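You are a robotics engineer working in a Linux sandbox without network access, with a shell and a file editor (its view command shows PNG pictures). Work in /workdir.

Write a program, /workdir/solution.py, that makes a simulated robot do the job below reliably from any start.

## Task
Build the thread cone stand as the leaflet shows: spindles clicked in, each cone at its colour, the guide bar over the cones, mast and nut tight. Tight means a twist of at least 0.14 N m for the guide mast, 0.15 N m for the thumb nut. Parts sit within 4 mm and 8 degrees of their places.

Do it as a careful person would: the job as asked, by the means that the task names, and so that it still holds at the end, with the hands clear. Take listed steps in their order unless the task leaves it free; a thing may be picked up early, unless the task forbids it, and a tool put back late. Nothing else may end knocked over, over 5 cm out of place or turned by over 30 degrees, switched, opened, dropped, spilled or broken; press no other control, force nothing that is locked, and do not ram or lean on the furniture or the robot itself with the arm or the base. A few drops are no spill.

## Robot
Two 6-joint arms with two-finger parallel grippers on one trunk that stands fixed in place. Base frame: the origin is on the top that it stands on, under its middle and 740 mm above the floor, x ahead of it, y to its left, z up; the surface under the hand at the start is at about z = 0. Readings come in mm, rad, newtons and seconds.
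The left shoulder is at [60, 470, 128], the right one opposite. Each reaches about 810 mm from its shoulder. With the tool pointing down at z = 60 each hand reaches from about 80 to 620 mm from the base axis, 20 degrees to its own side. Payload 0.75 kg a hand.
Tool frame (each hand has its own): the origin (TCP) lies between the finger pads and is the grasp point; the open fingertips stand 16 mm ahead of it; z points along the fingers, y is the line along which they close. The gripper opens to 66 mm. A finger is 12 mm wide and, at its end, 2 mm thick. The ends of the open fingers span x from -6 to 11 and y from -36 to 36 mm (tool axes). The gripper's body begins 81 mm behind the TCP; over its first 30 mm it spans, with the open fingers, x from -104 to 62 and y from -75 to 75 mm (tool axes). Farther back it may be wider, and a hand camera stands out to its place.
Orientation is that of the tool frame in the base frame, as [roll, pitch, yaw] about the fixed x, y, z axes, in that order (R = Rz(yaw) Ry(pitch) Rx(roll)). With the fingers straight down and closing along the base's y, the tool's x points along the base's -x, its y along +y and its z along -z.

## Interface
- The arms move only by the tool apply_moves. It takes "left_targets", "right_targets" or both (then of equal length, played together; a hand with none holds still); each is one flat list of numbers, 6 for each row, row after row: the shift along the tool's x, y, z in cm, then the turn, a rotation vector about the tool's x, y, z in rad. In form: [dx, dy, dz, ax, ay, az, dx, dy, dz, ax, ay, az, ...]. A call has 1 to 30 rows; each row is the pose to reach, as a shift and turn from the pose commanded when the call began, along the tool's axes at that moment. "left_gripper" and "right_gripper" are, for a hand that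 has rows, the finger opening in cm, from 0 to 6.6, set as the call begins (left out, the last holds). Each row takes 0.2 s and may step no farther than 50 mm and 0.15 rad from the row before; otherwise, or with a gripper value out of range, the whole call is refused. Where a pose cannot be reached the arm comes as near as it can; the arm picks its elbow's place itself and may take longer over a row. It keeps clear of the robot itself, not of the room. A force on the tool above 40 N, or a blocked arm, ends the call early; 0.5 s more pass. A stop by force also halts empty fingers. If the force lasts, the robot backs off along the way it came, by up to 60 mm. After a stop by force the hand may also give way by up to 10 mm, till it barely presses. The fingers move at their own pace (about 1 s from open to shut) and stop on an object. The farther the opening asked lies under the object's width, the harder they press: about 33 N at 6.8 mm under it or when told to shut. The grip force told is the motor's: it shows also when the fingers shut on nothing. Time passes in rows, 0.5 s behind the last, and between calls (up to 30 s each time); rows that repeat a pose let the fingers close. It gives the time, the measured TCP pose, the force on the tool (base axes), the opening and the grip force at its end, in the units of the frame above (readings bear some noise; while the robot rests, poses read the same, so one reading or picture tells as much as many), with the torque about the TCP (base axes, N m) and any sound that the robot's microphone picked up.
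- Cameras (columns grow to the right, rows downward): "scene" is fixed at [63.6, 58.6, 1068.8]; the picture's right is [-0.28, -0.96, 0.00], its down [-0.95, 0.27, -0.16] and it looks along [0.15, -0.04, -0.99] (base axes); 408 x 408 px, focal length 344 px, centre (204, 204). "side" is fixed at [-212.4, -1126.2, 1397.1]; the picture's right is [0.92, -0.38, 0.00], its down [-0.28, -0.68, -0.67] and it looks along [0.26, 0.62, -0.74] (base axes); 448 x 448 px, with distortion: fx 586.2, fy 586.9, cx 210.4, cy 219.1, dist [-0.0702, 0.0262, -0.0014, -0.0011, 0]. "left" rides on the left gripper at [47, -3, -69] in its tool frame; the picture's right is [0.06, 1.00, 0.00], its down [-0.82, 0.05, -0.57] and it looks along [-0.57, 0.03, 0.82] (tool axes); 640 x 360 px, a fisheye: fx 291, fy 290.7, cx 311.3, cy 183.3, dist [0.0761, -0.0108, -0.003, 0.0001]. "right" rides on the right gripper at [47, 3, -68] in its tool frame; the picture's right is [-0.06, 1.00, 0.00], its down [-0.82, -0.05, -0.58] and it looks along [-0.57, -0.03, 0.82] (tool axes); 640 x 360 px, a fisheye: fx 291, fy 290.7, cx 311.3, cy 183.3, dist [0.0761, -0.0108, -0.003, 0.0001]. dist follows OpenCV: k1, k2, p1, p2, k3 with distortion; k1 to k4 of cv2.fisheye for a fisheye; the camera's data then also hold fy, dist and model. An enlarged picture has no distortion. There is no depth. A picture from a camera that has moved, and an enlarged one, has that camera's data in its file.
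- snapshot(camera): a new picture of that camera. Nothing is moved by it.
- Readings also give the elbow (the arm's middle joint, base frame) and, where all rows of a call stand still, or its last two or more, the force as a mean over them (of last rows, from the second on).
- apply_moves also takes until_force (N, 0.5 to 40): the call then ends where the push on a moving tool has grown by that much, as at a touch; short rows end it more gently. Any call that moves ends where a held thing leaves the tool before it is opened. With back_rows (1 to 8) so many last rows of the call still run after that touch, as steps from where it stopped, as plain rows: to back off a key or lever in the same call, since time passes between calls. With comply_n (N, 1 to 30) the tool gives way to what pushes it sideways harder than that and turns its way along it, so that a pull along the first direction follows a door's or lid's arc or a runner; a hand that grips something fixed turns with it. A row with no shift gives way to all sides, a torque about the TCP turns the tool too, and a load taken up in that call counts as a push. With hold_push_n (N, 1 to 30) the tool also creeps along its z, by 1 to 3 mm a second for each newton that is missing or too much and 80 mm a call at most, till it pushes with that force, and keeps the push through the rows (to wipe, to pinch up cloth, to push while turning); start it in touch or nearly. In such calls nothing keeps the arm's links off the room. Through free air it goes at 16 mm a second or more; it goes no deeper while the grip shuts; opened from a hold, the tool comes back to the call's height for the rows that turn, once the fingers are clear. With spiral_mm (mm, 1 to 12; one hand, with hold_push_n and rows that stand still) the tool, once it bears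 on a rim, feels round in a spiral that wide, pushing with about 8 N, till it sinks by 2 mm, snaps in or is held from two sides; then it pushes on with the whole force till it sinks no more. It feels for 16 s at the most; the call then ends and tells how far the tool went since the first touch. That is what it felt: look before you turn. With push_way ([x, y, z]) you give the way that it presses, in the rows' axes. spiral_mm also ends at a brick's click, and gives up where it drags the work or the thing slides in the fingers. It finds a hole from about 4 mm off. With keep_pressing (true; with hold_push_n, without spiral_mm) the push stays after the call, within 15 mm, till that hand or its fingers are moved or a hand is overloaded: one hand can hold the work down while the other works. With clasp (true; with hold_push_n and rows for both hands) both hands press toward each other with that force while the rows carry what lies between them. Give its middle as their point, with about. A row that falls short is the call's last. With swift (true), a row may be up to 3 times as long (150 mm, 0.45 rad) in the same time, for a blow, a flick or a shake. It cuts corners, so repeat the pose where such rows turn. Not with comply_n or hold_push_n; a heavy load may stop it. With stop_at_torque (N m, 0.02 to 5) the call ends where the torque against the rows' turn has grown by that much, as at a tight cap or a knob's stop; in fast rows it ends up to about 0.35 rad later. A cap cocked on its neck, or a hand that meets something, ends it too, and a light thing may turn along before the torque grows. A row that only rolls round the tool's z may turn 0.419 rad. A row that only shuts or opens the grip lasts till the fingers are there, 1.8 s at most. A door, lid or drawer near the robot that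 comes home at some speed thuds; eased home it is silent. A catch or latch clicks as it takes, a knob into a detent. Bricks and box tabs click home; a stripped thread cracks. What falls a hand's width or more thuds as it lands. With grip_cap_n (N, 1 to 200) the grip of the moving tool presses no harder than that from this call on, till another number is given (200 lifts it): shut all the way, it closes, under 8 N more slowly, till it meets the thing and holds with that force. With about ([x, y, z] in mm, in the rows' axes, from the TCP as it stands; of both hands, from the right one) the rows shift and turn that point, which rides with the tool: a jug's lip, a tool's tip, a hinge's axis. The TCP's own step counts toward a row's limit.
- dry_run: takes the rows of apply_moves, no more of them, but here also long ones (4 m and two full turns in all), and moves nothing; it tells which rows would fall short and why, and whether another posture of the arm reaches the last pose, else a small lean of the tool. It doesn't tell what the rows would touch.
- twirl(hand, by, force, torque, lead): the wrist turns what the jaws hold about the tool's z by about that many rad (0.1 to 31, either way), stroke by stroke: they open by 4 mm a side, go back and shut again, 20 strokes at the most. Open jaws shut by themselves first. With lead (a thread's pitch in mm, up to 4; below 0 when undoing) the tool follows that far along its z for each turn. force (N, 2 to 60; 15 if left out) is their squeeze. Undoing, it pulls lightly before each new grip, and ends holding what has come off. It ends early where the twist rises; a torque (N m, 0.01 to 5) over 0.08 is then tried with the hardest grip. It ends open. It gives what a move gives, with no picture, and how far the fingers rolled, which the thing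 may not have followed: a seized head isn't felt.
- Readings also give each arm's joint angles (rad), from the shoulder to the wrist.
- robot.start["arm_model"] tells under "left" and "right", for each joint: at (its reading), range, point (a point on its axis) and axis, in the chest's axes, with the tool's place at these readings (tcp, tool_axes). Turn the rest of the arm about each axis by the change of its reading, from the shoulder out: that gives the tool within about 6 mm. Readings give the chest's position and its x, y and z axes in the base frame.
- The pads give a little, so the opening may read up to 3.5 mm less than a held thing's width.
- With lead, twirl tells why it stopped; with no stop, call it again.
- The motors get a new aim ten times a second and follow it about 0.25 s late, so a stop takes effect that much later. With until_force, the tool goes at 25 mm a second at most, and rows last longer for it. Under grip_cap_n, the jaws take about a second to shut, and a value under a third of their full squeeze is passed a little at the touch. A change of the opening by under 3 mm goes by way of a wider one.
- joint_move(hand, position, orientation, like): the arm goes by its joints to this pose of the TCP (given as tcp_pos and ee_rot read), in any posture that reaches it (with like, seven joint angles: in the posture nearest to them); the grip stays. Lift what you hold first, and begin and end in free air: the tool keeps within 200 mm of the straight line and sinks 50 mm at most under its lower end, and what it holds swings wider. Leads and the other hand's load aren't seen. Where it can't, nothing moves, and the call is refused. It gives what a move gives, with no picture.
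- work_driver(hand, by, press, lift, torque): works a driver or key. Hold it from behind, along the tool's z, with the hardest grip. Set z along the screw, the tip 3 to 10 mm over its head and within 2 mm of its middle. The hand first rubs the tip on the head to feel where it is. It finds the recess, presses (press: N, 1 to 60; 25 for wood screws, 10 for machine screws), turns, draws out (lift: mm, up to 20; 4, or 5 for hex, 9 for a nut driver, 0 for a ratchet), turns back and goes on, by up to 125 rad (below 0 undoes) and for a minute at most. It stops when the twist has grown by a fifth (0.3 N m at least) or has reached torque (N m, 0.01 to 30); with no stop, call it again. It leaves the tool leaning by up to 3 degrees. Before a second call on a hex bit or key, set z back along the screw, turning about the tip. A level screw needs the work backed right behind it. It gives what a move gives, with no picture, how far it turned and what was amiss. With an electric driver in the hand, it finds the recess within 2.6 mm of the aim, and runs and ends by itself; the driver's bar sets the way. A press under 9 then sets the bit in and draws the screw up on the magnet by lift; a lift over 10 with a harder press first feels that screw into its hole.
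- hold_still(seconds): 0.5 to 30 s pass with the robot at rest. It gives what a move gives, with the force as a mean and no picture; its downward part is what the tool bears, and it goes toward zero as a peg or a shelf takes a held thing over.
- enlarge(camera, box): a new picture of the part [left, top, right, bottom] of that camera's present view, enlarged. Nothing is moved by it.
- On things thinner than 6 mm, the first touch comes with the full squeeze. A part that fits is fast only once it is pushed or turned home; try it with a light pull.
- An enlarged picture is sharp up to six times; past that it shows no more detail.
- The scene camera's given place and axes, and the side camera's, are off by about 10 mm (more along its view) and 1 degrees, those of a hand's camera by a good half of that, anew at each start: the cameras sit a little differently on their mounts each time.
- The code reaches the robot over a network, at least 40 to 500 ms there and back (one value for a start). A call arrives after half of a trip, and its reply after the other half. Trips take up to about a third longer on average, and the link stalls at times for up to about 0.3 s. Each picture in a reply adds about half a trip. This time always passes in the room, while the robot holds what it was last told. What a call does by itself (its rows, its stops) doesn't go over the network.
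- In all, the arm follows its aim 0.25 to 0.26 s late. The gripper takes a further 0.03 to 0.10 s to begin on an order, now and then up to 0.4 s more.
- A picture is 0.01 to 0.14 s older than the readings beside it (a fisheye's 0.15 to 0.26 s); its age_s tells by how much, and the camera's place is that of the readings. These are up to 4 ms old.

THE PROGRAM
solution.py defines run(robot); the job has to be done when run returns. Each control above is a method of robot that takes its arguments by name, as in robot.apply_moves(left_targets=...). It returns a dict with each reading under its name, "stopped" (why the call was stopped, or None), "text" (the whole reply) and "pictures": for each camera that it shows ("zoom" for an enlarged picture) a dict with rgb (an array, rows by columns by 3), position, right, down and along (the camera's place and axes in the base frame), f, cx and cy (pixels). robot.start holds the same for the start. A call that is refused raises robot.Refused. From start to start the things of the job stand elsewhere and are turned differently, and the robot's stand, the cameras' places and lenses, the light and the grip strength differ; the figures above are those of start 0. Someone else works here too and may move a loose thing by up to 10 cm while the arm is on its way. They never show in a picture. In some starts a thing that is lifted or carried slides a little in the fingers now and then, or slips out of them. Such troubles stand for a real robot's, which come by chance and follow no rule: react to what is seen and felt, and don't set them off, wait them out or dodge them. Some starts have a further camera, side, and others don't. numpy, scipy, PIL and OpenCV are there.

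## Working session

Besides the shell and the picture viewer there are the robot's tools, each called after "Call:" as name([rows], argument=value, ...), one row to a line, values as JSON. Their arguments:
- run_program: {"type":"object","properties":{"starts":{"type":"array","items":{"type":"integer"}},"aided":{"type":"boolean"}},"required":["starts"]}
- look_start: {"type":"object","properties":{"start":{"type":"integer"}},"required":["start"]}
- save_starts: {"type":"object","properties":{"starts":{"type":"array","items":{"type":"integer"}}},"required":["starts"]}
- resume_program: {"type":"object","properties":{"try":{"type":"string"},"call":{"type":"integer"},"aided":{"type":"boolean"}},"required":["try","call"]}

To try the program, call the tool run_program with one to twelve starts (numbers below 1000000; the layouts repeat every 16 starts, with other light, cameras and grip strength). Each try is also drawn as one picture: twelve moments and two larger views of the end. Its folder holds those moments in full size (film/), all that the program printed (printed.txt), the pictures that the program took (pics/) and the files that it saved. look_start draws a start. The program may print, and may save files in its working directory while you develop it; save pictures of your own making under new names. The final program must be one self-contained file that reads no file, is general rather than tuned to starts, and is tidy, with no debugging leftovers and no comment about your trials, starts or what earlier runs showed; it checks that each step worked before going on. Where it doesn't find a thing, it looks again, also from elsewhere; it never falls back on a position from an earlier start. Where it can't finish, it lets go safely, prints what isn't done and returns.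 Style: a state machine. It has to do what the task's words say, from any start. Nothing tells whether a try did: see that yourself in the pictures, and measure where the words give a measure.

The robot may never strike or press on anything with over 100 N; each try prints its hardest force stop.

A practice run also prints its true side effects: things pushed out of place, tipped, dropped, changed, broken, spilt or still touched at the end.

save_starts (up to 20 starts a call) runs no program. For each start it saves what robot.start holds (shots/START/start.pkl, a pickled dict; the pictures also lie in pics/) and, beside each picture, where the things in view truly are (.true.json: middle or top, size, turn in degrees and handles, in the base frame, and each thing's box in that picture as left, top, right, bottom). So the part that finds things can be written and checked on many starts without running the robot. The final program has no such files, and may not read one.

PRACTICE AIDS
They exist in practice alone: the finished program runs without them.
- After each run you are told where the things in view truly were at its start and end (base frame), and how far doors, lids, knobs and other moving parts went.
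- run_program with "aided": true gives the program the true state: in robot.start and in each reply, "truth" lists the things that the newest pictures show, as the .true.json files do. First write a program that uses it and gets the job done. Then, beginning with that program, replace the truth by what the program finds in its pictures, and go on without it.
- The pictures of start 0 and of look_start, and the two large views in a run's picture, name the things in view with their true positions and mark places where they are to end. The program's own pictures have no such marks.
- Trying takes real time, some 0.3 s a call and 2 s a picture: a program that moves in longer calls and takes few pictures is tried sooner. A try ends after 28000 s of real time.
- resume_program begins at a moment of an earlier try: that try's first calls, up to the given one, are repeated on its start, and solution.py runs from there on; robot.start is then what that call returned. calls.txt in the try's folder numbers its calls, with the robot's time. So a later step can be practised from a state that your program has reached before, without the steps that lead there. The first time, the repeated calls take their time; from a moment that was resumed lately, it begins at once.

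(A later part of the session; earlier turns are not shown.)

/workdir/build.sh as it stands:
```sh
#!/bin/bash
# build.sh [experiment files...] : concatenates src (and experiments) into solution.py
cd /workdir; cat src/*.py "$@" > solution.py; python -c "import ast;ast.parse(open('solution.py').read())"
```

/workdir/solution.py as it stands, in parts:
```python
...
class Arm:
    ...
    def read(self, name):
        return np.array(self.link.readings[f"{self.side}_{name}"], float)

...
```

```bash
cd /workdir; ./build.sh; grep -v -E "try (rack|nut)" runs/058_start128/notes.txt | cut -c1-150 | head -24; diff tmp/solution_044.py solution.py; python3 -m pyflakes solution.py 2>&1 | head
```

```text
[532] SURVEY t=1056 real 0 
[544]   look (40, 698) [-0.1 -0.5 -0.1] [ 0. -0. -0.] sd 1.5 base [327.3 -42.7] 1.20
[544]     try bar 0.46 [452.6 -51.3  21.4] 0
[544]     try bar 0.46 [452.6 -51.3  21.5] 0
[544]   stock 14s lost | bar:[452.6 -51.3 21.4],0
[551]   look (4, 223) [10.7 -8.1 -2.5] [ 0.4 -0.1  0.5] sd 15.0 base [327.1 -42.8] 1.20
[551] CALIBRATE t=1064 real 53 
[551] CHOOSE t=1064 real 53 
[551] PICK t=1064 real 53 right bar -> bar h=12.5 lean=-25
[554]   look (3, 27) [-0.2  0.2  0.1] [0. 0. 0.] sd 0.5 base [327.5 -43.6] 1.27
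[555]   fit BAR 0.46 moved [ 1.1  0.3 -2. ] [-0.   0.   0.1] at [126.1 -10.3  19.4] [-0.1 -0. ]
[559]   settle  gl127.0,-14.7,36.7 st127.2,-14.7,35.3 st126.1,-14.2,34.9 
[560]   shut 19.4 32.1
[562]   fit BAR 0.67 moved [ 0.3  0.2 -0.3] [-0.5  0.1 -0.3] at [127.1 -10.5  49.5] [-0.8  0.6]
[562] PLACE t=1105 real 85 
[564]   look (1, 120) [ 0.3  0.  -0.2] [ 0.  0. -0.] sd 0.5 base [327.4 -42.9] 1.21
[565]   fit BAR 0.74 moved [ 0.   0.1 -0.1] [ 0.   0.1 -0. ] at [-20.  -18.5 211.4] [-0.1  0.3]
[566]   fit MAST 0.80 moved [0. 0. 0.] [-0.   0.2 -0. ] at [ 0.  0. 25.] [0.2 0. ]
[576]   feed True gl1.3,0.7,196.9 st0.6,-0.6,192.9 gl2.0,-1.0,196.8 st1.4,-1.2,196.6 st0.9,-1.3,196.1 st1.0,-1.2,196.6 st1.0,-1.0,196.8 st0.4,-0.3,197
[578]   lower  si0.1,1.0,187.8(F1) gl0.4,0.6,176.5 si0.9,1.4,175.2(F12) 
[578] LET_GO t=1126 real 128 
[580] INSPECT t=1130 real 134 
[581]   look (34, 152) [ 0.4 -0.1 -0.4] [-0. -0.  0.] sd 0.5 base [327.4 -42.8] 1.24
[582]   fit BAR 0.49 moved [-0.5  0.1 -1.5] [0.  0.  0.1] at [  0.4   1.4 173.7] [1.  1.5]
1364c1364
<     raised: float = 0.0         # ... so far over the surface
---
>     raised: float = 0.0         # ... on rests that are so high
1398c1398
<     Kind("bar", BAR, (198, 194, 167), raised=10.0, fallen=(0,), balance=4.5, guide="mast", entry=192.0, rest=175.0,
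---
>     Kind("bar", BAR, (198, 194, 167), raised=10.0, fallen=(0, 90), balance=4.5, guide="mast", entry=192.0, rest=175.0,
1423a1424,1427
>     @property
>     def on_edge(self):
>         return self.shape is BAR and tilt_of(self.T) > 1
> 
1519c1523
<     def locate(self, view, doubt):
---
>     def locate(self, view, doubt, least_on_base=0):
1527c1531
<         if on_base + on_mat < 25:
---
>         if on_base + on_mat < 25 or on_base < least_on_base:
1544a1549,1553
>     def over_rests(self, points):
>         """Whether the bar's rests lie under the points; till they are known, they may lie anywhere."""
>         rests = self.holders.get("bar")
>         return True if rests is None else gaps([rests], np.c_[points + MAT_TOP * UP, np.ones(len(points))][:, None]) < 0
> 
1744a1754,1755
>                 if part.on_edge:
>                     cost += 0.4 * distance + 200 * abs(way @ part.T[:3, 1])
1749c1760,1761
<         """The hand and the tool's first and last pose for pushing a part out into the open, and the part's shift."""
---
>         """The hand and the tool's first and last pose for pushing a part out into the open, and the part's shift.
>         A bar on its edge is pushed high up, so that it tips over."""
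1756,1757c1768,1769
<         tools = shifted(tools, np.c_[middle[:2] - corners[..., :2].mean(1),
<                                      level + min(0.7 * (middle[2] - level), 7) - corners[..., 2].min(1)])
---
>         height = level + (14 if part.on_edge else min(0.7 * (middle[2] - level), 7))
>         tools = shifted(tools, np.c_[middle[:2] - corners[..., :2].mean(1), height - corners[..., 2].min(1)])
1901a1914,1927
>     def spans(self, grasp):
>         """Whether the fingers stand as far apart as they do at that grasp."""
>         return self.width > 2.0 and abs(self.width - grasp.width + 2.2) < 4.5
> 
>     def follow_slide(self):
>         """If the fingers have shut on a thinner piece of the part, takes that piece as the one held and tells so."""
>         old, shape = self.grasp, self.part.shape
>         heights = () if self.spans(old) else np.arange(old.height, shape.height + 8)
>         grasps = [grasp for grasp in (Grasp(shape, height, np.degrees(old.lean), 0) for height in heights) if self.spans(grasp)]
>         if grasps:
>             self.grasp = grasps[len(grasps) // 2]
>             self.hold = self.hold @ pose(p=(old.height - self.grasp.height) * UP)
>         return bool(grasps)
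> 
1905a1932,1933
>         if self.follow_slide():
>             raise Trouble(f"the {self.part} has slid in the fingers")
1974c2002,2003
<         self.follow(path[np.minimum.accumulate(self.linkage.slack(path)) > 0])
---
>         slack = np.minimum.accumulate(self.linkage.slack(path))
>         self.follow(path[slack > 0], free=slack[-1] > 0.2)
2009c2038
<         if abs(self.width - grasp.width + 2.2) > 4.5 or self.width < 2:
---
>         if not self.spans(grasp):
2453c2482
<         elif not (self.anchor(view, self.DOUBT) if layout.base is None else layout.locate(view, self.DOUBT) is not None):
---
>         elif not (self.anchor(view, self.DOUBT) if layout.base is None else layout.locate(view, self.DOUBT, 25) is not None):
2459c2488,2489
<         self.take_stock(finder, camera in self.backgrounds)
---
>         if camera == "scene" or layout.lost():
>             self.take_stock(finder, camera in self.backgrounds)
2488c2518,2519
<                 kind, raised = parts[0].kind, 0.0 if parts[0].failures else parts[0].kind.raised
---
>                 kind = parts[0].kind
>                 raised = kind.raised * layout.over_rests(finder.spots)
2540c2571
<         """Looks over the table with the fixed cameras."""
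---
>         """Looks over the table with the fixed cameras; each is located while the base is still bare."""
2545c2576,2577
<             if camera in self.link.robot.start["pictures"] and (camera == "scene" or self.layout.lost()):
---
>             needed = camera == "scene" or camera not in self.surveyor.cameras or self.layout.lost()
>             if needed and camera in self.link.robot.start["pictures"]:
2690a2723
>             hand.follow_slide()
python3.13: No module named pyflakes
```

```bash
cd /workdir && ./build.sh && wc -l solution.py && python3 -c "import ast;ast.parse(open('solution.py').read());print('ok')" && cp solution.py tmp/solution_059.py && rm -rf tmp/src_059 && cp -r src tmp/src_059 && grep -n -i "open(\|pickle\|truth\|savez\|imwrite\|np.save" solution.py | head; python3 -m pyflakes solution.py 2>&1 | head
```

```text
2769 solution.py
ok
python3.13: No module named pyflakes
```

Call:
run_program(starts=[140,141,142,143,144,145,146,147,148,149,150,151])

```text
start 140: the program ran to its end; ended at 1388 s after 762 calls; force stops 0; side effects: none; picture: runs/059_start140/film.png
truly, at the start (base frame, mm): cone adapter middle [170.0, 271.0, 26.0], turned -95.0 degrees; cone adapter middle [171.0, -71.0, 26.0], turned 94.0 degrees; cone adapter middle [239.0, 306.0, 26.0], turned -3.0 degrees; cone adapter middle [45.0, 314.0, 17.0], turned -6.0 degrees; overlocker cone middle [202.0, -550.0, 20.0], turned 5.0 degrees; overlocker cone middle [315.0, -472.0, 50.0], turned -132.0 degrees; overlocker cone middle [173.0, -337.0, 50.0], turned -170.0 degrees; overlocker cone middle [334.0, -334.0, 50.0], turned -32.0 degrees; thread guide bar middle [405.0, -100.0, 24.0], turned -90.0 degrees; steel spindle middle [210.0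, 262.0, 53.0], turned -90.0 degrees; steel spindle middle [210.0, 217.0, 53.0], turned -90.0 degrees; steel spindle middle [210.0, 172.0, 53.0], turned -90.0 degrees; steel spindle middle [210.0, 127.0, 53.0], turned -90.0 degrees; guide mast middle [390.0, 100.0, 93.0], turned -90.0 degrees; thumb nut middle [431.0, -262.0, 17.0], turned 159.0 degrees; red top middle [426.0, 418.0, 32.0], its own corners (two of the hem, then the upper outer ends) [[430.0, 339.0, 1.0], [422.0, 411.0, 1.0], [524.0, 467.0, 1.0], [349.0, 363.0, 1.0]], the middle of its top edge [448.0, 502.0, 5.0], 21% lying open
truly, at the end (base frame, mm): cone adapter middle [270.0, -141.0, 42.0], turned 58.0 degrees; cone adapter middle [270.0, -209.0, 42.0], turned 73.0 degrees; cone adapter middle [270.0, 27.0, 42.0], turned 77.0 degrees; cone adapter middle [269.0, -41.0, 42.0], turned 163.0 degrees; overlocker cone middle [270.0, 27.0, 74.0], turned 22.0 degrees; overlocker cone middle [270.0, -42.0, 74.0], turned -173.0 degrees; overlocker cone middle [271.0, -142.0, 74.0], turned -42.0 degrees; overlocker cone middle [270.0, -208.0, 74.0], turned -3.0 degrees; thread guide bar middle [270.0, -91.0, 180.0], turned -90.0 degrees; steel spindle middle [270.0, -41.0, 53.0], turned 131.0 degrees; steel spindle middle [270.0, -141.0, 53.0], turned 11.0 degrees; steel spindle middle [270.0, -209.0, 53.0], turned 13.0 degrees; guide mast middle [270.0, -91.0, 109.0], turned -111.0 degrees; thumb nut middle [270.0, -91.0, 192.0], turned -127.0 degrees; red top middle [426.0, 418.0, 32.0], its own corners (two of the hem, then the upper outer ends) [[430.0, 339.0, 1.0], [422.0, 411.0, 1.0], [524.0, 467.0, 1.0], [349.0, 363.0, 1.0]], the middle of its top edge [448.0, 502.0, 5.0], 21% lying open
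The stand is built.

start 141: the program ran to its end; ended at 1268 s after 721 calls; force stops 0; side effects: none; picture: runs/059_start141/film.png
truly, at the start (base frame, mm): cone adapter middle [389.0, 262.0, 26.0], turned -157.0 degrees; cone adapter middle [447.0, 171.0, 26.0], turned 54.0 degrees; cone adapter middle [159.0, 14.0, 26.0], turned 159.0 degrees; cone adapter middle [259.0, 356.0, 17.0], turned 23.0 degrees; overlocker cone middle [195.0, -457.0, 50.0], turned -135.0 degrees; overlocker cone middle [327.0, -402.0, 50.0], turned 116.0 degrees; overlocker cone middle [191.0, -338.0, 50.0], turned 150.0 degrees; overlocker cone middle [313.0, -290.0, 50.0], turned 155.0 degrees; thread guide bar middle [405.0, -100.0, 24.0], turned -90.0 degrees; steel spindle middle [210.0, 262.0, 53.0], turned -90.0 degrees; steel spindle middle [210.0, 217.0, 53.0], turned -90.0 degrees; steel spindle middle [210.0, 172.0, 53.0], turned -90.0 degrees; steel spindle middle [210.0, 127.0, 53.0], turned -90.0 degrees; guide mast middle [390.0, 100.0, 93.0], turned -90.0 degrees; thumb nut middle [445.0, -245.0, 17.0], turned 177.0 degrees; red top middle [426.0, 418.0, 32.0], its own corners (two of the hem, then the upper outer ends) [[430.0, 339.0, 1.0], [422.0, 411.0, 1.0], [524.0, 467.0, 1.0], [349.0, 363.0, 1.0]], the middle of its top edge [448.0, 502.0, 5.0], 21% lying open
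truly, at the end (base frame, mm): cone adapter middle [270.0, -40.0, 42.0], turned -11.0 degrees; cone adapter middle [270.0, 27.0, 42.0], turned 23.0 degrees; cone adapter middle [270.0, -208.0, 42.0], turned 128.0 degrees; cone adapter middle [270.0, -141.0, 42.0], turned 54.0 degrees; overlocker cone middle [271.0, 27.0, 74.0], turned 94.0 degrees; overlocker cone middle [269.0, -40.0, 74.0], turned 56.0 degrees; overlocker cone middle [270.0, -142.0, 74.0], turned 180.0 degrees; overlocker cone middle [269.0, -209.0, 74.0], turned -175.0 degrees; thread guide bar middle [270.0, -90.0, 180.0], turned -91.0 degrees; steel spindle middle [270.0, 28.0, 53.0], turned -100.0 degrees; steel spindle middle [270.0, -140.0, 53.0], turned -10.0 degrees; steel spindle middle [270.0, -40.0, 53.0], turned 137.0 degrees; steel spindle middle [270.0, -208.0, 53.0], turned -168.0 degrees; guide mast middle [270.0, -90.0, 109.0], turned -111.0 degrees; thumb nut middle [270.0, -90.0, 192.0], turned -5.0 degrees; red top middle [426.0, 418.0, 32.0], its own corners (two of the hem, then the upper outer ends) [[430.0, 339.0, 1.0], [422.0, 411.0, 1.0], [524.0, 467.0, 1.0], [349.0, 363.0, 1.0]], the middle of its top edge [448.0, 502.0, 5.0], 21% lying open
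The stand is built.

start 142: the program ran to its end; ended at 1449 s after 789 calls; force stops 0; side effects: none; picture: runs/059_start142/film.png
truly, at the start (base frame, mm): cone adapter middle [311.0, 191.0, 26.0], turned -6.0 degrees; cone adapter middle [459.0, 240.0, 26.0], turned 171.0 degrees; cone adapter middle [325.0, 342.0, 26.0], turned 41.0 degrees; cone adapter middle [188.0, 60.0, 21.0], turned 36.0 degrees; overlocker cone middle [148.0, -307.0, 20.0], turned 63.0 degrees; overlocker cone middle [377.0, -364.0, 50.0], turned 149.0 degrees; overlocker cone middle [279.0, -280.0, 50.0], turned -90.0 degrees; overlocker cone middle [350.0, -265.0, 50.0], turned -90.0 degrees; thread guide bar middle [455.0, -50.0, 24.0], turned -90.0 degrees; steel spindle middle [260.0, 312.0, 53.0], turned -90.0 degrees; steel spindle middle [260.0, 267.0, 53.0], turned -90.0 degrees; steel spindle middle [260.0, 222.0, 53.0], turned -90.0 degrees; steel spindle middle [260.0, 177.0, 53.0], turned -90.0 degrees; guide mast middle [440.0, 150.0, 93.0], turned -90.0 degrees; thumb nut middle [498.0, -164.0, 17.0], turned 92.0 degrees; cone stand base middle [320.0, -40.0, 23.0], turned -90.0 degrees
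truly, at the end (base frame, mm): cone adapter middle [320.0, -90.0, 42.0], turned 114.0 degrees; cone adapter middle [321.0, 78.0, 42.0], turned 141.0 degrees; cone adapter middle [320.0, 10.0, 42.0], turned 171.0 degrees; cone adapter middle [321.0, -158.0, 42.0], turned -105.0 degrees; overlocker cone middle [322.0, 77.0, 74.0], turned -31.0 degrees; overlocker cone middle [320.0, 9.0, 74.0], turned -131.0 degrees; overlocker cone middle [320.0, -91.0, 74.0], turned -61.0 degrees; overlocker cone middle [322.0, -158.0, 74.0], turned -71.0 degrees; thread guide bar middle [321.0, -40.0, 180.0], turned -90.0 degrees; steel spindle middle [321.0, 78.0, 53.0], turned -111.0 degrees; steel spindle middle [320.0, -90.0, 53.0], turned 83.0 degrees; steel spindle middle [320.0, 10.0, 53.0], turned 135.0 degrees; steel spindle middle [320.0, -158.0, 53.0], turned 17.0 degrees; guide mast middle [320.0, -40.0, 109.0], turned -59.0 degrees; thumb nut middle [320.0, -40.0, 192.0], turned 4.0 degrees; red top middle [476.0, 468.0, 32.0], its own corners (two of the hem, then the upper outer ends) [[480.0, 389.0, 1.0], [472.0, 461.0, 1.0], [574.0, 517.0, 1.0], [399.0, 413.0, 1.0]], the middle of its top edge [498.0, 552.0, 5.0], 21% lying open
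pick: the right arm was stopped: stopped in row 8 (right hand): the held thing left the tool; the commanded pose is now the measured one
The stand is built.

start 143: the program ran to its end; ended at 1395 s after 733 calls; force stops 0; side effects: none; picture: runs/059_start143/film.png
truly, at the start (base frame, mm): cone adapter middle [192.0, 288.0, 22.0], turned 99.0 degrees; cone adapter middle [120.0, -1.0, 17.0], turned -103.0 degrees; cone adapter middle [372.0, 286.0, 26.0], turned 134.0 degrees; cone adapter middle [305.0, 176.0, 26.0], turned 122.0 degrees; overlocker cone middle [300.0, -353.0, 50.0], turned -76.0 degrees; overlocker cone middle [373.0, -415.0, 50.0], turned -75.0 degrees; overlocker cone middle [135.0, -325.0, 20.0], turned 74.0 degrees; overlocker cone middle [350.0, -265.0, 50.0], turned -90.0 degrees; thread guide bar middle [455.0, -50.0, 24.0], turned -90.0 degrees; steel spindle middle [260.0, 312.0, 53.0], turned -90.0 degrees; steel spindle middle [260.0, 267.0, 53.0], turned -90.0 degrees; steel spindle middle [260.0, 222.0, 53.0], turned -90.0 degrees; steel spindle middle [260.0, 177.0, 53.0], turned -90.0 degrees; guide mast middle [440.0, 150.0, 93.0], turned -90.0 degrees; thumb nut middle [465.0, -224.0, 17.0], turned 38.0 degrees; cone stand base middle [320.0, -40.0, 23.0], turned -90.0 degrees
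truly, at the end (base frame, mm): cone adapter middle [320.0, 9.0, 42.0], turned -171.0 degrees; cone adapter middle [319.0, -159.0, 42.0], turned -163.0 degrees; cone adapter middle [319.0, -91.0, 42.0], turned -82.0 degrees; cone adapter middle [321.0, 78.0, 42.0], turned -119.0 degrees; overlocker cone middle [321.0, 78.0, 74.0], turned -137.0 degrees; overlocker cone middle [321.0, 9.0, 74.0], turned 164.0 degrees; overlocker cone middle [319.0, -91.0, 74.0], turned 79.0 degrees; overlocker cone middle [319.0, -159.0, 74.0], turned -80.0 degrees; thread guide bar middle [321.0, -40.0, 180.0], turned -90.0 degrees; steel spindle middle [320.0, 9.0, 53.0], turned -12.0 degrees; steel spindle middle [320.0, 77.0, 53.0], turned -100.0 degrees; steel spindle middle [320.0, -91.0, 53.0], turned 4.0 degrees; steel spindle middle [320.0, -159.0, 53.0], turned -10.0 degrees; guide mast middle [320.0, -41.0, 109.0], turned -110.0 degrees; thumb nut middle [320.0, -41.0, 192.0], turned -9.0 degrees; red top middle [476.0, 468.0, 32.0], its own corners (two of the hem, then the upper outer ends) [[480.0, 389.0, 1.0], [472.0, 461.0, 1.0], [574.0, 517.0, 1.0], [399.0, 413.0, 1.0]], the middle of its top edge [498.0, 552.0, 5.0], 21% lying open
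pick: the adapter is not where it was
pick: something is in the way of the fingers
The stand is built.

start 144: the program ran to its end; ended at 1302 s after 710 calls; force stops 0; side effects: none; picture: runs/059_start144/film.png
truly, at the start (base frame, mm): cone adapter middle [305.0, 151.0, 26.0], turned 113.0 degrees; cone adapter middle [479.0, 200.0, 26.0], turned 55.0 degrees; cone adapter middle [194.0, 151.0, 23.0], turned -73.0 degrees; cone adapter middle [480.0, 276.0, 26.0], turned -177.0 degrees; overlocker cone middle [204.0, -475.0, 41.0], turned -105.0 degrees; overlocker cone middle [368.0, -411.0, 50.0], turned -38.0 degrees; overlocker cone middle [229.0, -263.0, 50.0], turned 46.0 degrees; overlocker cone middle [342.0, -282.0, 50.0], turned -151.0 degrees; thread guide bar middle [455.0, -50.0, 24.0], turned -90.0 degrees; steel spindle middle [260.0, 312.0, 53.0], turned -90.0 degrees; steel spindle middle [260.0, 267.0, 53.0], turned -90.0 degrees; steel spindle middle [260.0, 222.0, 53.0], turned -90.0 degrees; steel spindle middle [260.0, 177.0, 53.0], turned -90.0 degrees; guide mast middle [440.0, 150.0, 93.0], turned -90.0 degrees; thumb nut middle [454.0, -215.0, 17.0], turned 178.0 degrees; cone stand base middle [320.0, -40.0, 23.0], turned -90.0 degrees
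truly, at the end (base frame, mm): cone adapter middle [320.0, -159.0, 42.0], turned -118.0 degrees; cone adapter middle [320.0, -91.0, 42.0], turned 132.0 degrees; cone adapter middle [320.0, 10.0, 42.0], turned 70.0 degrees; cone adapter middle [320.0, 78.0, 42.0], turned 162.0 degrees; overlocker cone middle [321.0, 78.0, 74.0], turned 170.0 degrees; overlocker cone middle [319.0, 10.0, 74.0], turned -168.0 degrees; overlocker cone middle [320.0, -92.0, 74.0], turned 65.0 degrees; overlocker cone middle [320.0, -159.0, 74.0], turned -132.0 degrees; thread guide bar middle [319.0, -41.0, 180.0], turned -90.0 degrees; steel spindle middle [320.0, 9.0, 53.0], turned -11.0 degrees; steel spindle middle [320.0, 77.0, 53.0], turned -90.0 degrees; steel spindle middle [320.0, -91.0, 53.0], turned 1.0 degrees; steel spindle middle [320.0, -159.0, 53.0], turned 20.0 degrees; guide mast middle [320.0, -41.0, 109.0], turned -111.0 degrees; thumb nut middle [320.0, -41.0, 192.0], turned -110.0 degrees; red top middle [476.0, 468.0, 32.0], its own corners (two of the hem, then the upper outer ends) [[480.0, 389.0, 1.0], [472.0, 461.0, 1.0], [574.0, 517.0, 1.0], [399.0, 413.0, 1.0]], the middle of its top edge [498.0, 552.0, 5.0], 21% lying open
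The stand is built.

start 145: the program ran to its end; ended at 1307 s after 742 calls; force stops 0; side effects: none; picture: runs/059_start145/film.png
truly, at the start (base frame, mm): cone adapter middle [329.0, 151.0, 26.0], turned -122.0 degrees; cone adapter middle [94.0, 267.0, 17.0], turned -29.0 degrees; cone adapter middle [142.0, 177.0, 22.0], turned 160.0 degrees; cone adapter middle [145.0, 99.0, 23.0], turned 43.0 degrees; overlocker cone middle [189.0, -406.0, 50.0], turned -180.0 degrees; overlocker cone middle [318.0, -405.0, 50.0], turned -89.0 degrees; overlocker cone middle [87.0, -243.0, 20.0], turned -90.0 degrees; overlocker cone middle [300.0, -265.0, 50.0], turned -90.0 degrees; thread guide bar middle [405.0, -50.0, 24.0], turned -90.0 degrees; steel spindle middle [210.0, 312.0, 53.0], turned -90.0 degrees; steel spindle middle [210.0, 267.0, 53.0], turned -90.0 degrees; steel spindle middle [210.0, 222.0, 53.0], turned -90.0 degrees; steel spindle middle [210.0, 177.0, 53.0], turned -90.0 degrees; guide mast middle [390.0, 150.0, 93.0], turned -90.0 degrees; thumb nut middle [396.0, -215.0, 17.0], turned 175.0 degrees; cone stand base middle [270.0, -40.0, 23.0], turned -90.0 degrees
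truly, at the end (base frame, mm): cone adapter middle [270.0, 77.0, 42.0], turned -123.0 degrees; cone adapter middle [269.0, -90.0, 42.0], turned -133.0 degrees; cone adapter middle [270.0, 10.0, 42.0], turned -109.0 degrees; cone adapter middle [270.0, -159.0, 42.0], turned 55.0 degrees; overlocker cone middle [271.0, 77.0, 74.0], turned 21.0 degrees; overlocker cone middle [270.0, 10.0, 74.0], turned -159.0 degrees; overlocker cone middle [270.0, -90.0, 74.0], turned -136.0 degrees; overlocker cone middle [270.0, -160.0, 74.0], turned -80.0 degrees; thread guide bar middle [271.0, -40.0, 180.0], turned -91.0 degrees; steel spindle middle [270.0, 9.0, 53.0], turned -100.0 degrees; steel spindle middle [270.0, 77.0, 53.0], turned -91.0 degrees; steel spindle middle [270.0, -91.0, 53.0], turned -10.0 degrees; steel spindle middle [269.0, -159.0, 53.0], turned -20.0 degrees; guide mast middle [270.0, -41.0, 109.0], turned -109.0 degrees; thumb nut middle [270.0, -41.0, 192.0], turned -143.0 degrees; red top middle [426.0, 468.0, 32.0], its own corners (two of the hem, then the upper outer ends) [[430.0, 389.0, 1.0], [422.0, 461.0, 1.0], [524.0, 517.0, 1.0], [349.0, 413.0, 1.0]], the middle of its top edge [448.0, 552.0, 5.0], 21% lying open
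pick: the adapter is not where it was
The stand is built.

start 146: the program ran to its end; ended at 1626 s after 759 calls; force stops 0; side effects: none; picture: runs/059_start146/film.png
truly, at the start (base frame, mm): cone adapter middle [468.0, 258.0, 22.0], turned -104.0 degrees; cone adapter middle [80.0, -35.0, 17.0], turned 159.0 degrees; cone adapter middle [335.0, 208.0, 26.0], turned 63.0 degrees; cone adapter middle [405.0, 300.0, 26.0], turned -5.0 degrees; overlocker cone middle [192.0, -336.0, 50.0], turned 144.0 degrees; overlocker cone middle [334.0, -486.0, 20.0], turned -9.0 degrees; overlocker cone middle [181.0, -247.0, 50.0], turned 28.0 degrees; overlocker cone middle [289.0, -288.0, 50.0], turned 16.0 degrees; thread guide bar middle [405.0, -50.0, 24.0], turned -90.0 degrees; steel spindle middle [210.0, 312.0, 53.0], turned -90.0 degrees; steel spindle middle [210.0, 267.0, 53.0], turned -90.0 degrees; steel spindle middle [210.0, 222.0, 53.0], turned -90.0 degrees; steel spindle middle [210.0, 177.0, 53.0], turned -90.0 degrees; guide mast middle [390.0, 150.0, 93.0], turned -90.0 degrees; thumb nut middle [423.0, -228.0, 17.0], turned -112.0 degrees; cone stand base middle [270.0, -40.0, 23.0], turned -90.0 degrees
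truly, at the end (base frame, mm): cone adapter middle [270.0, 76.0, 42.0], turned 84.0 degrees; cone adapter middle [270.0, -160.0, 42.0], turned 171.0 degrees; cone adapter middle [270.0, -92.0, 42.0], turned 91.0 degrees; overlocker cone middle [270.0, 75.0, 74.0], turned 163.0 degrees; overlocker cone middle [272.0, 9.0, 74.0], turned 136.0 degrees; overlocker cone middle [270.0, -93.0, 74.0], turned 28.0 degrees; overlocker cone middle [271.0, -161.0, 74.0], turned 26.0 degrees; thread guide bar middle [271.0, -41.0, 180.0], turned -90.0 degrees; steel spindle middle [270.0, -92.0, 53.0], turned -130.0 degrees; guide mast middle [270.0, -42.0, 109.0], turned -110.0 degrees; thumb nut middle [270.0, -42.0, 192.0], turned -69.0 degrees; red top middle [426.0, 468.0, 32.0], its own corners (two of the hem, then the upper outer ends) [[430.0, 389.0, 1.0], [422.0, 461.0, 1.0], [524.0, 517.0, 1.0], [349.0, 413.0, 1.0]], the middle of its top edge [448.0, 552.0, 5.0], 21% lying open
pick: the adapter is not where it was
The stand is built.

start 147: the program ran to its end; ended at 1298 s after 749 calls; force stops 0; side effects: none; picture: runs/059_start147/film.png
truly, at the start (base frame, mm): cone adapter middle [464.0, 296.0, 26.0], turned 12.0 degrees; cone adapter middle [324.0, 184.0, 26.0], turned -84.0 degrees; cone adapter middle [192.0, 313.0, 22.0], turned 56.0 degrees; cone adapter middle [150.0, -15.0, 17.0], turned 174.0 degrees; overlocker cone middle [131.0, -314.0, 41.0], turned 27.0 degrees; overlocker cone middle [343.0, -380.0, 50.0], turned -14.0 degrees; overlocker cone middle [240.0, -243.0, 50.0], turned -50.0 degrees; overlocker cone middle [376.0, -269.0, 50.0], turned 69.0 degrees; thread guide bar middle [455.0, -50.0, 24.0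], turned -90.0 degrees; steel spindle middle [260.0, 312.0, 53.0], turned -90.0 degrees; steel spindle middle [260.0, 267.0, 53.0], turned -90.0 degrees; steel spindle middle [260.0, 222.0, 53.0], turned -90.0 degrees; steel spindle middle [260.0, 177.0, 53.0], turned -90.0 degrees; guide mast middle [440.0, 150.0, 93.0], turned -90.0 degrees; thumb nut middle [400.0, -135.0, 17.0], turned -7.0 degrees; cone stand base middle [320.0, -40.0, 23.0], turned -90.0 degrees
truly, at the end (base frame, mm): cone adapter middle [320.0, 79.0, 42.0], turned 2.0 degrees; cone adapter middle [320.0, 9.0, 42.0], turned 37.0 degrees; cone adapter middle [321.0, -90.0, 42.0], turned -126.0 degrees; cone adapter middle [320.0, -157.0, 42.0], turned -145.0 degrees; overlocker cone middle [321.0, 79.0, 74.0], turned 156.0 degrees; overlocker cone middle [320.0, 9.0, 74.0], turned 54.0 degrees; overlocker cone middle [320.0, -91.0, 74.0], turned -41.0 degrees; overlocker cone middle [320.0, -157.0, 74.0], turned 85.0 degrees; thread guide bar middle [321.0, -40.0, 180.0], turned -90.0 degrees; steel spindle middle [320.0, 10.0, 53.0], turned -30.0 degrees; steel spindle middle [320.0, 78.0, 53.0], turned -90.0 degrees; steel spindle middle [320.0, -90.0, 53.0], turned 2.0 degrees; steel spindle middle [320.0, -158.0, 53.0], turned 13.0 degrees; guide mast middle [320.0, -40.0, 109.0], turned -111.0 degrees; thumb nut middle [320.0, -40.0, 192.0], turned 97.0 degrees; red top middle [476.0, 468.0, 32.0], its own corners (two of the hem, then the upper outer ends) [[480.0, 389.0, 1.0], [472.0, 461.0, 1.0], [574.0, 517.0, 1.0], [399.0, 413.0, 1.0]], the middle of its top edge [498.0, 552.0, 5.0], 21% lying open
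The stand is built.

start 148: the program ran to its end; ended at 1471 s after 782 calls; force stops 0; side effects: none; picture: runs/059_start148/film.png
truly, at the start (base frame, mm): cone adapter middle [491.0, 309.0, 26.0], turned -25.0 degrees; cone adapter middle [343.0, 454.0, 26.0], turned 137.0 degrees; cone adapter middle [340.0, 389.0, 26.0], turned 25.0 degrees; cone adapter middle [115.0, 344.0, 17.0], turned -176.0 degrees; overlocker cone middle [123.0, -311.0, 41.0], turned -87.0 degrees; overlocker cone middle [365.0, -244.0, 50.0], turned -22.0 degrees; overlocker cone middle [282.0, -202.0, 50.0], turned 35.0 degrees; overlocker cone middle [350.0, -165.0, 50.0], turned -90.0 degrees; thread guide bar middle [455.0, 50.0, 24.0], turned -90.0 degrees; steel spindle middle [260.0, 412.0, 53.0], turned -90.0 degrees; steel spindle middle [260.0, 367.0, 53.0], turned -90.0 degrees; steel spindle middle [260.0, 322.0, 53.0], turned -90.0 degrees; steel spindle middle [260.0, 277.0, 53.0], turned -90.0 degrees; guide mast middle [440.0, 250.0, 93.0], turned -90.0 degrees; thumb nut middle [475.0, -138.0, 17.0], turned -176.0 degrees; cone stand base middle [320.0, 60.0, 23.0], turned -90.0 degrees
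truly, at the end (base frame, mm): cone adapter middle [320.0, -59.0, 42.0], turned -76.0 degrees; cone adapter middle [320.0, 177.0, 42.0], turned 67.0 degrees; cone adapter middle [320.0, 9.0, 42.0], turned -106.0 degrees; cone adapter middle [321.0, 109.0, 42.0], turned -17.0 degrees; overlocker cone middle [320.0, 178.0, 74.0], turned 43.0 degrees; overlocker cone middle [320.0, 108.0, 74.0], turned -33.0 degrees; overlocker cone middle [319.0, 8.0, 74.0], turned 55.0 degrees; overlocker cone middle [320.0, -61.0, 74.0], turned 48.0 degrees; thread guide bar middle [321.0, 59.0, 180.0], turned -90.0 degrees; steel spindle middle [320.0, -59.0, 53.0], turned 19.0 degrees; steel spindle middle [320.0, 9.0, 53.0], turned 68.0 degrees; steel spindle middle [321.0, 177.0, 53.0], turned -100.0 degrees; steel spindle middle [321.0, 109.0, 53.0], turned 131.0 degrees; guide mast middle [320.0, 59.0, 109.0], turned -121.0 degrees; thumb nut middle [320.0, 59.0, 192.0], turned -127.0 degrees; red top middle [476.0, 568.0, 32.0], its own corners (two of the hem, then the upper outer ends) [[480.0, 489.0, 1.0], [472.0, 561.0, 1.0], [574.0, 617.0, 1.0], [399.0, 513.0, 1.0]], the middle of its top edge [498.0, 652.0, 5.0], 21% lying open
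The stand is built.

start 149: the program ran to its end; ended at 1527 s after 730 calls; force stops 0; side effects: none; picture: runs/059_start149/film.png
truly, at the start (base frame, mm): cone adapter middle [325.0, 208.0, 26.0], turned 48.0 degrees; cone adapter middle [303.0, 374.0, 22.0], turned 148.0 degrees; cone adapter middle [305.0, 274.0, 26.0], turned 42.0 degrees; cone adapter middle [150.0, 61.0, 17.0], turned 22.0 degrees; overlocker cone middle [247.0, -411.0, 50.0], turned -177.0 degrees; overlocker cone middle [316.0, -498.0, 20.0], turned 179.0 degrees; overlocker cone middle [124.0, -294.0, 41.0], turned -29.0 degrees; overlocker cone middle [357.0, -313.0, 50.0], turned -119.0 degrees; thread guide bar middle [455.0, -50.0, 24.0], turned -90.0 degrees; steel spindle middle [260.0, 312.0, 53.0], turned -90.0 degrees; steel spindle middle [260.0, 267.0, 53.0], turned -90.0 degrees; steel spindle middle [260.0, 222.0, 53.0], turned -90.0 degrees; steel spindle middle [260.0, 177.0, 53.0], turned -90.0 degrees; guide mast middle [440.0, 150.0, 93.0], turned -90.0 degrees; thumb nut middle [430.0, -225.0, 17.0], turned -90.0 degrees; cone stand base middle [320.0, -40.0, 23.0], turned -90.0 degrees
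truly, at the end (base frame, mm): cone adapter middle [320.0, 10.0, 42.0], turned 178.0 degrees; cone adapter middle [319.0, -91.0, 42.0], turned 57.0 degrees; cone adapter middle [320.0, 77.0, 42.0], turned 144.0 degrees; cone adapter middle [320.0, -159.0, 42.0], turned -9.0 degrees; overlocker cone middle [319.0, 76.0, 74.0], turned 23.0 degrees; overlocker cone middle [321.0, 10.0, 74.0], turned -112.0 degrees; overlocker cone middle [319.0, -91.0, 74.0], turned -38.0 degrees; overlocker cone middle [320.0, -160.0, 74.0], turned -99.0 degrees; thread guide bar middle [319.0, -41.0, 180.0], turned -90.0 degrees; steel spindle middle [320.0, 10.0, 53.0], turned -10.0 degrees; steel spindle middle [320.0, 78.0, 53.0], turned -100.0 degrees; steel spindle middle [320.0, -90.0, 53.0], turned -8.0 degrees; steel spindle middle [320.0, -158.0, 53.0], turned 0.0 degrees; guide mast middle [320.0, -40.0, 109.0], turned -121.0 degrees; thumb nut middle [320.0, -40.0, 192.0], turned -39.0 degrees; red top middle [476.0, 468.0, 32.0], its own corners (two of the hem, then the upper outer ends) [[480.0, 389.0, 1.0], [472.0, 461.0, 1.0], [574.0, 517.0, 1.0], [399.0, 413.0, 1.0]], the middle of its top edge [498.0, 552.0, 5.0], 21% lying open
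The stand is built.

start 150: the program ran to its end; ended at 1293 s after 747 calls; force stops 0; side effects: none; picture: runs/059_start150/film.png
truly, at the start (base frame, mm): cone adapter middle [167.0, 355.0, 17.0], turned -158.0 degrees; cone adapter middle [165.0, 79.0, 26.0], turned -28.0 degrees; cone adapter middle [143.0, 189.0, 22.0], turned 134.0 degrees; cone adapter middle [145.0, 281.0, 23.0], turned -157.0 degrees; overlocker cone middle [54.0, -326.0, 41.0], turned -141.0 degrees; overlocker cone middle [270.0, -458.0, 50.0], turned 59.0 degrees; overlocker cone middle [208.0, -329.0, 50.0], turned -175.0 degrees; overlocker cone middle [300.0, -315.0, 50.0], turned -90.0 degrees; thread guide bar middle [405.0, -100.0, 24.0], turned -90.0 degrees; steel spindle middle [210.0, 262.0, 53.0], turned -90.0 degrees; steel spindle middle [210.0, 217.0, 53.0], turned -90.0 degrees; steel spindle middle [210.0, 172.0, 53.0], turned -90.0 degrees; steel spindle middle [210.0, 127.0, 53.0], turned -90.0 degrees; guide mast middle [390.0, 100.0, 93.0], turned -90.0 degrees; thumb nut middle [411.0, -264.0, 17.0], turned -169.0 degrees; red top middle [426.0, 418.0, 32.0], its own corners (two of the hem, then the upper outer ends) [[430.0, 339.0, 1.0], [422.0, 411.0, 1.0], [524.0, 467.0, 1.0], [349.0, 363.0, 1.0]], the middle of its top edge [448.0, 502.0, 5.0], 21% lying open
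truly, at the end (base frame, mm): cone adapter middle [270.0, -40.0, 42.0], turned -19.0 degrees; cone adapter middle [270.0, -208.0, 42.0], turned -60.0 degrees; cone adapter middle [270.0, 28.0, 42.0], turned -92.0 degrees; cone adapter middle [269.0, -141.0, 42.0], turned 60.0 degrees; overlocker cone middle [271.0, 28.0, 74.0], turned 38.0 degrees; overlocker cone middle [270.0, -41.0, 74.0], turned 7.0 degrees; overlocker cone middle [269.0, -142.0, 74.0], turned -156.0 degrees; overlocker cone middle [271.0, -209.0, 74.0], turned -72.0 degrees; thread guide bar middle [270.0, -90.0, 180.0], turned 90.0 degrees; steel spindle middle [270.0, 27.0, 53.0], turned -100.0 degrees; steel spindle middle [270.0, -41.0, 53.0], turned 150.0 degrees; steel spindle middle [270.0, -141.0, 53.0], turned 11.0 degrees; steel spindle middle [270.0, -209.0, 53.0], turned 13.0 degrees; guide mast middle [270.0, -91.0, 109.0], turned -122.0 degrees; thumb nut middle [270.0, -91.0, 192.0], turned 34.0 degrees; red top middle [426.0, 418.0, 32.0], its own corners (two of the hem, then the upper outer ends) [[430.0, 339.0, 1.0], [422.0, 411.0, 1.0], [524.0, 467.0, 1.0], [349.0, 363.0, 1.0]], the middle of its top edge [448.0, 502.0, 5.0], 21% lying open
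The stand is built.

start 151: the program ran to its end; ended at 1286 s after 723 calls; force stops 0; side effects: none; picture: runs/059_start151/film.png
truly, at the start (base frame, mm): cone adapter middle [292.0, 320.0, 23.0], turned 26.0 degrees; cone adapter middle [142.0, 141.0, 22.0], turned -36.0 degrees; cone adapter middle [130.0, 351.0, 17.0], turned 77.0 degrees; cone adapter middle [157.0, 82.0, 26.0], turned 68.0 degrees; overlocker cone middle [195.0, -445.0, 50.0], turned -80.0 degrees; overlocker cone middle [277.0, -422.0, 50.0], turned -108.0 degrees; overlocker cone middle [215.0, -315.0, 50.0], turned -90.0 degrees; overlocker cone middle [300.0, -315.0, 50.0], turned -90.0 degrees; thread guide bar middle [405.0, -100.0, 24.0], turned -90.0 degrees; steel spindle middle [210.0, 262.0, 53.0], turned -90.0 degrees; steel spindle middle [210.0, 217.0, 53.0], turned -90.0 degrees; steel spindle middle [210.0, 172.0, 53.0], turned -90.0 degrees; steel spindle middle [210.0, 127.0, 53.0], turned -90.0 degrees; guide mast middle [390.0, 100.0, 93.0], turned -90.0 degrees; thumb nut middle [434.0, -288.0, 17.0], turned -177.0 degrees; red top middle [426.0, 418.0, 32.0], its own corners (two of the hem, then the upper outer ends) [[430.0, 339.0, 1.0], [422.0, 411.0, 1.0], [524.0, 467.0, 1.0], [349.0, 363.0, 1.0]], the middle of its top edge [448.0, 502.0, 5.0], 21% lying open
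truly, at the end (base frame, mm): cone adapter middle [270.0, -140.0, 42.0], turned 98.0 degrees; cone adapter middle [270.0, 28.0, 42.0], turned 86.0 degrees; cone adapter middle [270.0, -41.0, 42.0], turned -143.0 degrees; cone adapter middle [270.0, -209.0, 42.0], turned 37.0 degrees; overlocker cone middle [270.0, 28.0, 74.0], turned 150.0 degrees; overlocker cone middle [270.0, -41.0, 74.0], turned -168.0 degrees; overlocker cone middle [270.0, -141.0, 74.0], turned -71.0 degrees; overlocker cone middle [270.0, -209.0, 74.0], turned 170.0 degrees; thread guide bar middle [271.0, -90.0, 180.0], turned -90.0 degrees; steel spindle middle [270.0, 28.0, 53.0], turned -105.0 degrees; steel spindle middle [270.0, -40.0, 53.0], turned 150.0 degrees; steel spindle middle [270.0, -140.0, 53.0], turned -31.0 degrees; steel spindle middle [270.0, -208.0, 53.0], turned -12.0 degrees; guide mast middle [270.0, -90.0, 109.0], turned -110.0 degrees; thumb nut middle [270.0, -90.0, 192.0], turned -94.0 degrees; red top middle [426.0, 418.0, 32.0], its own corners (two of the hem, then the upper outer ends) [[430.0, 339.0, 1.0], [422.0, 411.0, 1.0], [524.0, 467.0, 1.0], [349.0, 363.0, 1.0]], the middle of its top edge [448.0, 502.0, 5.0], 21% lying open
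The stand is built.
```

```bash
cd /workdir && cmp solution.py tmp/solution_059.py && echo same; for s in 142 143 145 146; do echo == $s; cat runs/059_start$s/printed.txt; done; ls runs/059_start146; grep -n -i "left the tool\|thud\|crack" runs/059_start1*/calls.txt | cut -c1-260 | head -40; head -5 runs/059_start142/calls.txt | cut -c1-300
```

```text
same
== 142
pick: the right arm was stopped: stopped in row 8 (right hand): the held thing left the tool; the commanded pose is now the measured one
The stand is built.
== 143
pick: the adapter is not where it was
pick: something is in the way of the fingers
The stand is built.
== 145
pick: the adapter is not where it was
The stand is built.
== 146
pick: the adapter is not where it was
The stand is built.
calls.txt
film
film.png
pics
printed.txt
solution.py
1 1.2 s joint_move
2 7.9 s apply_moves
3 8.8 s joint_move
4 15.3 s apply_moves
5 15.4 s snapshot
```

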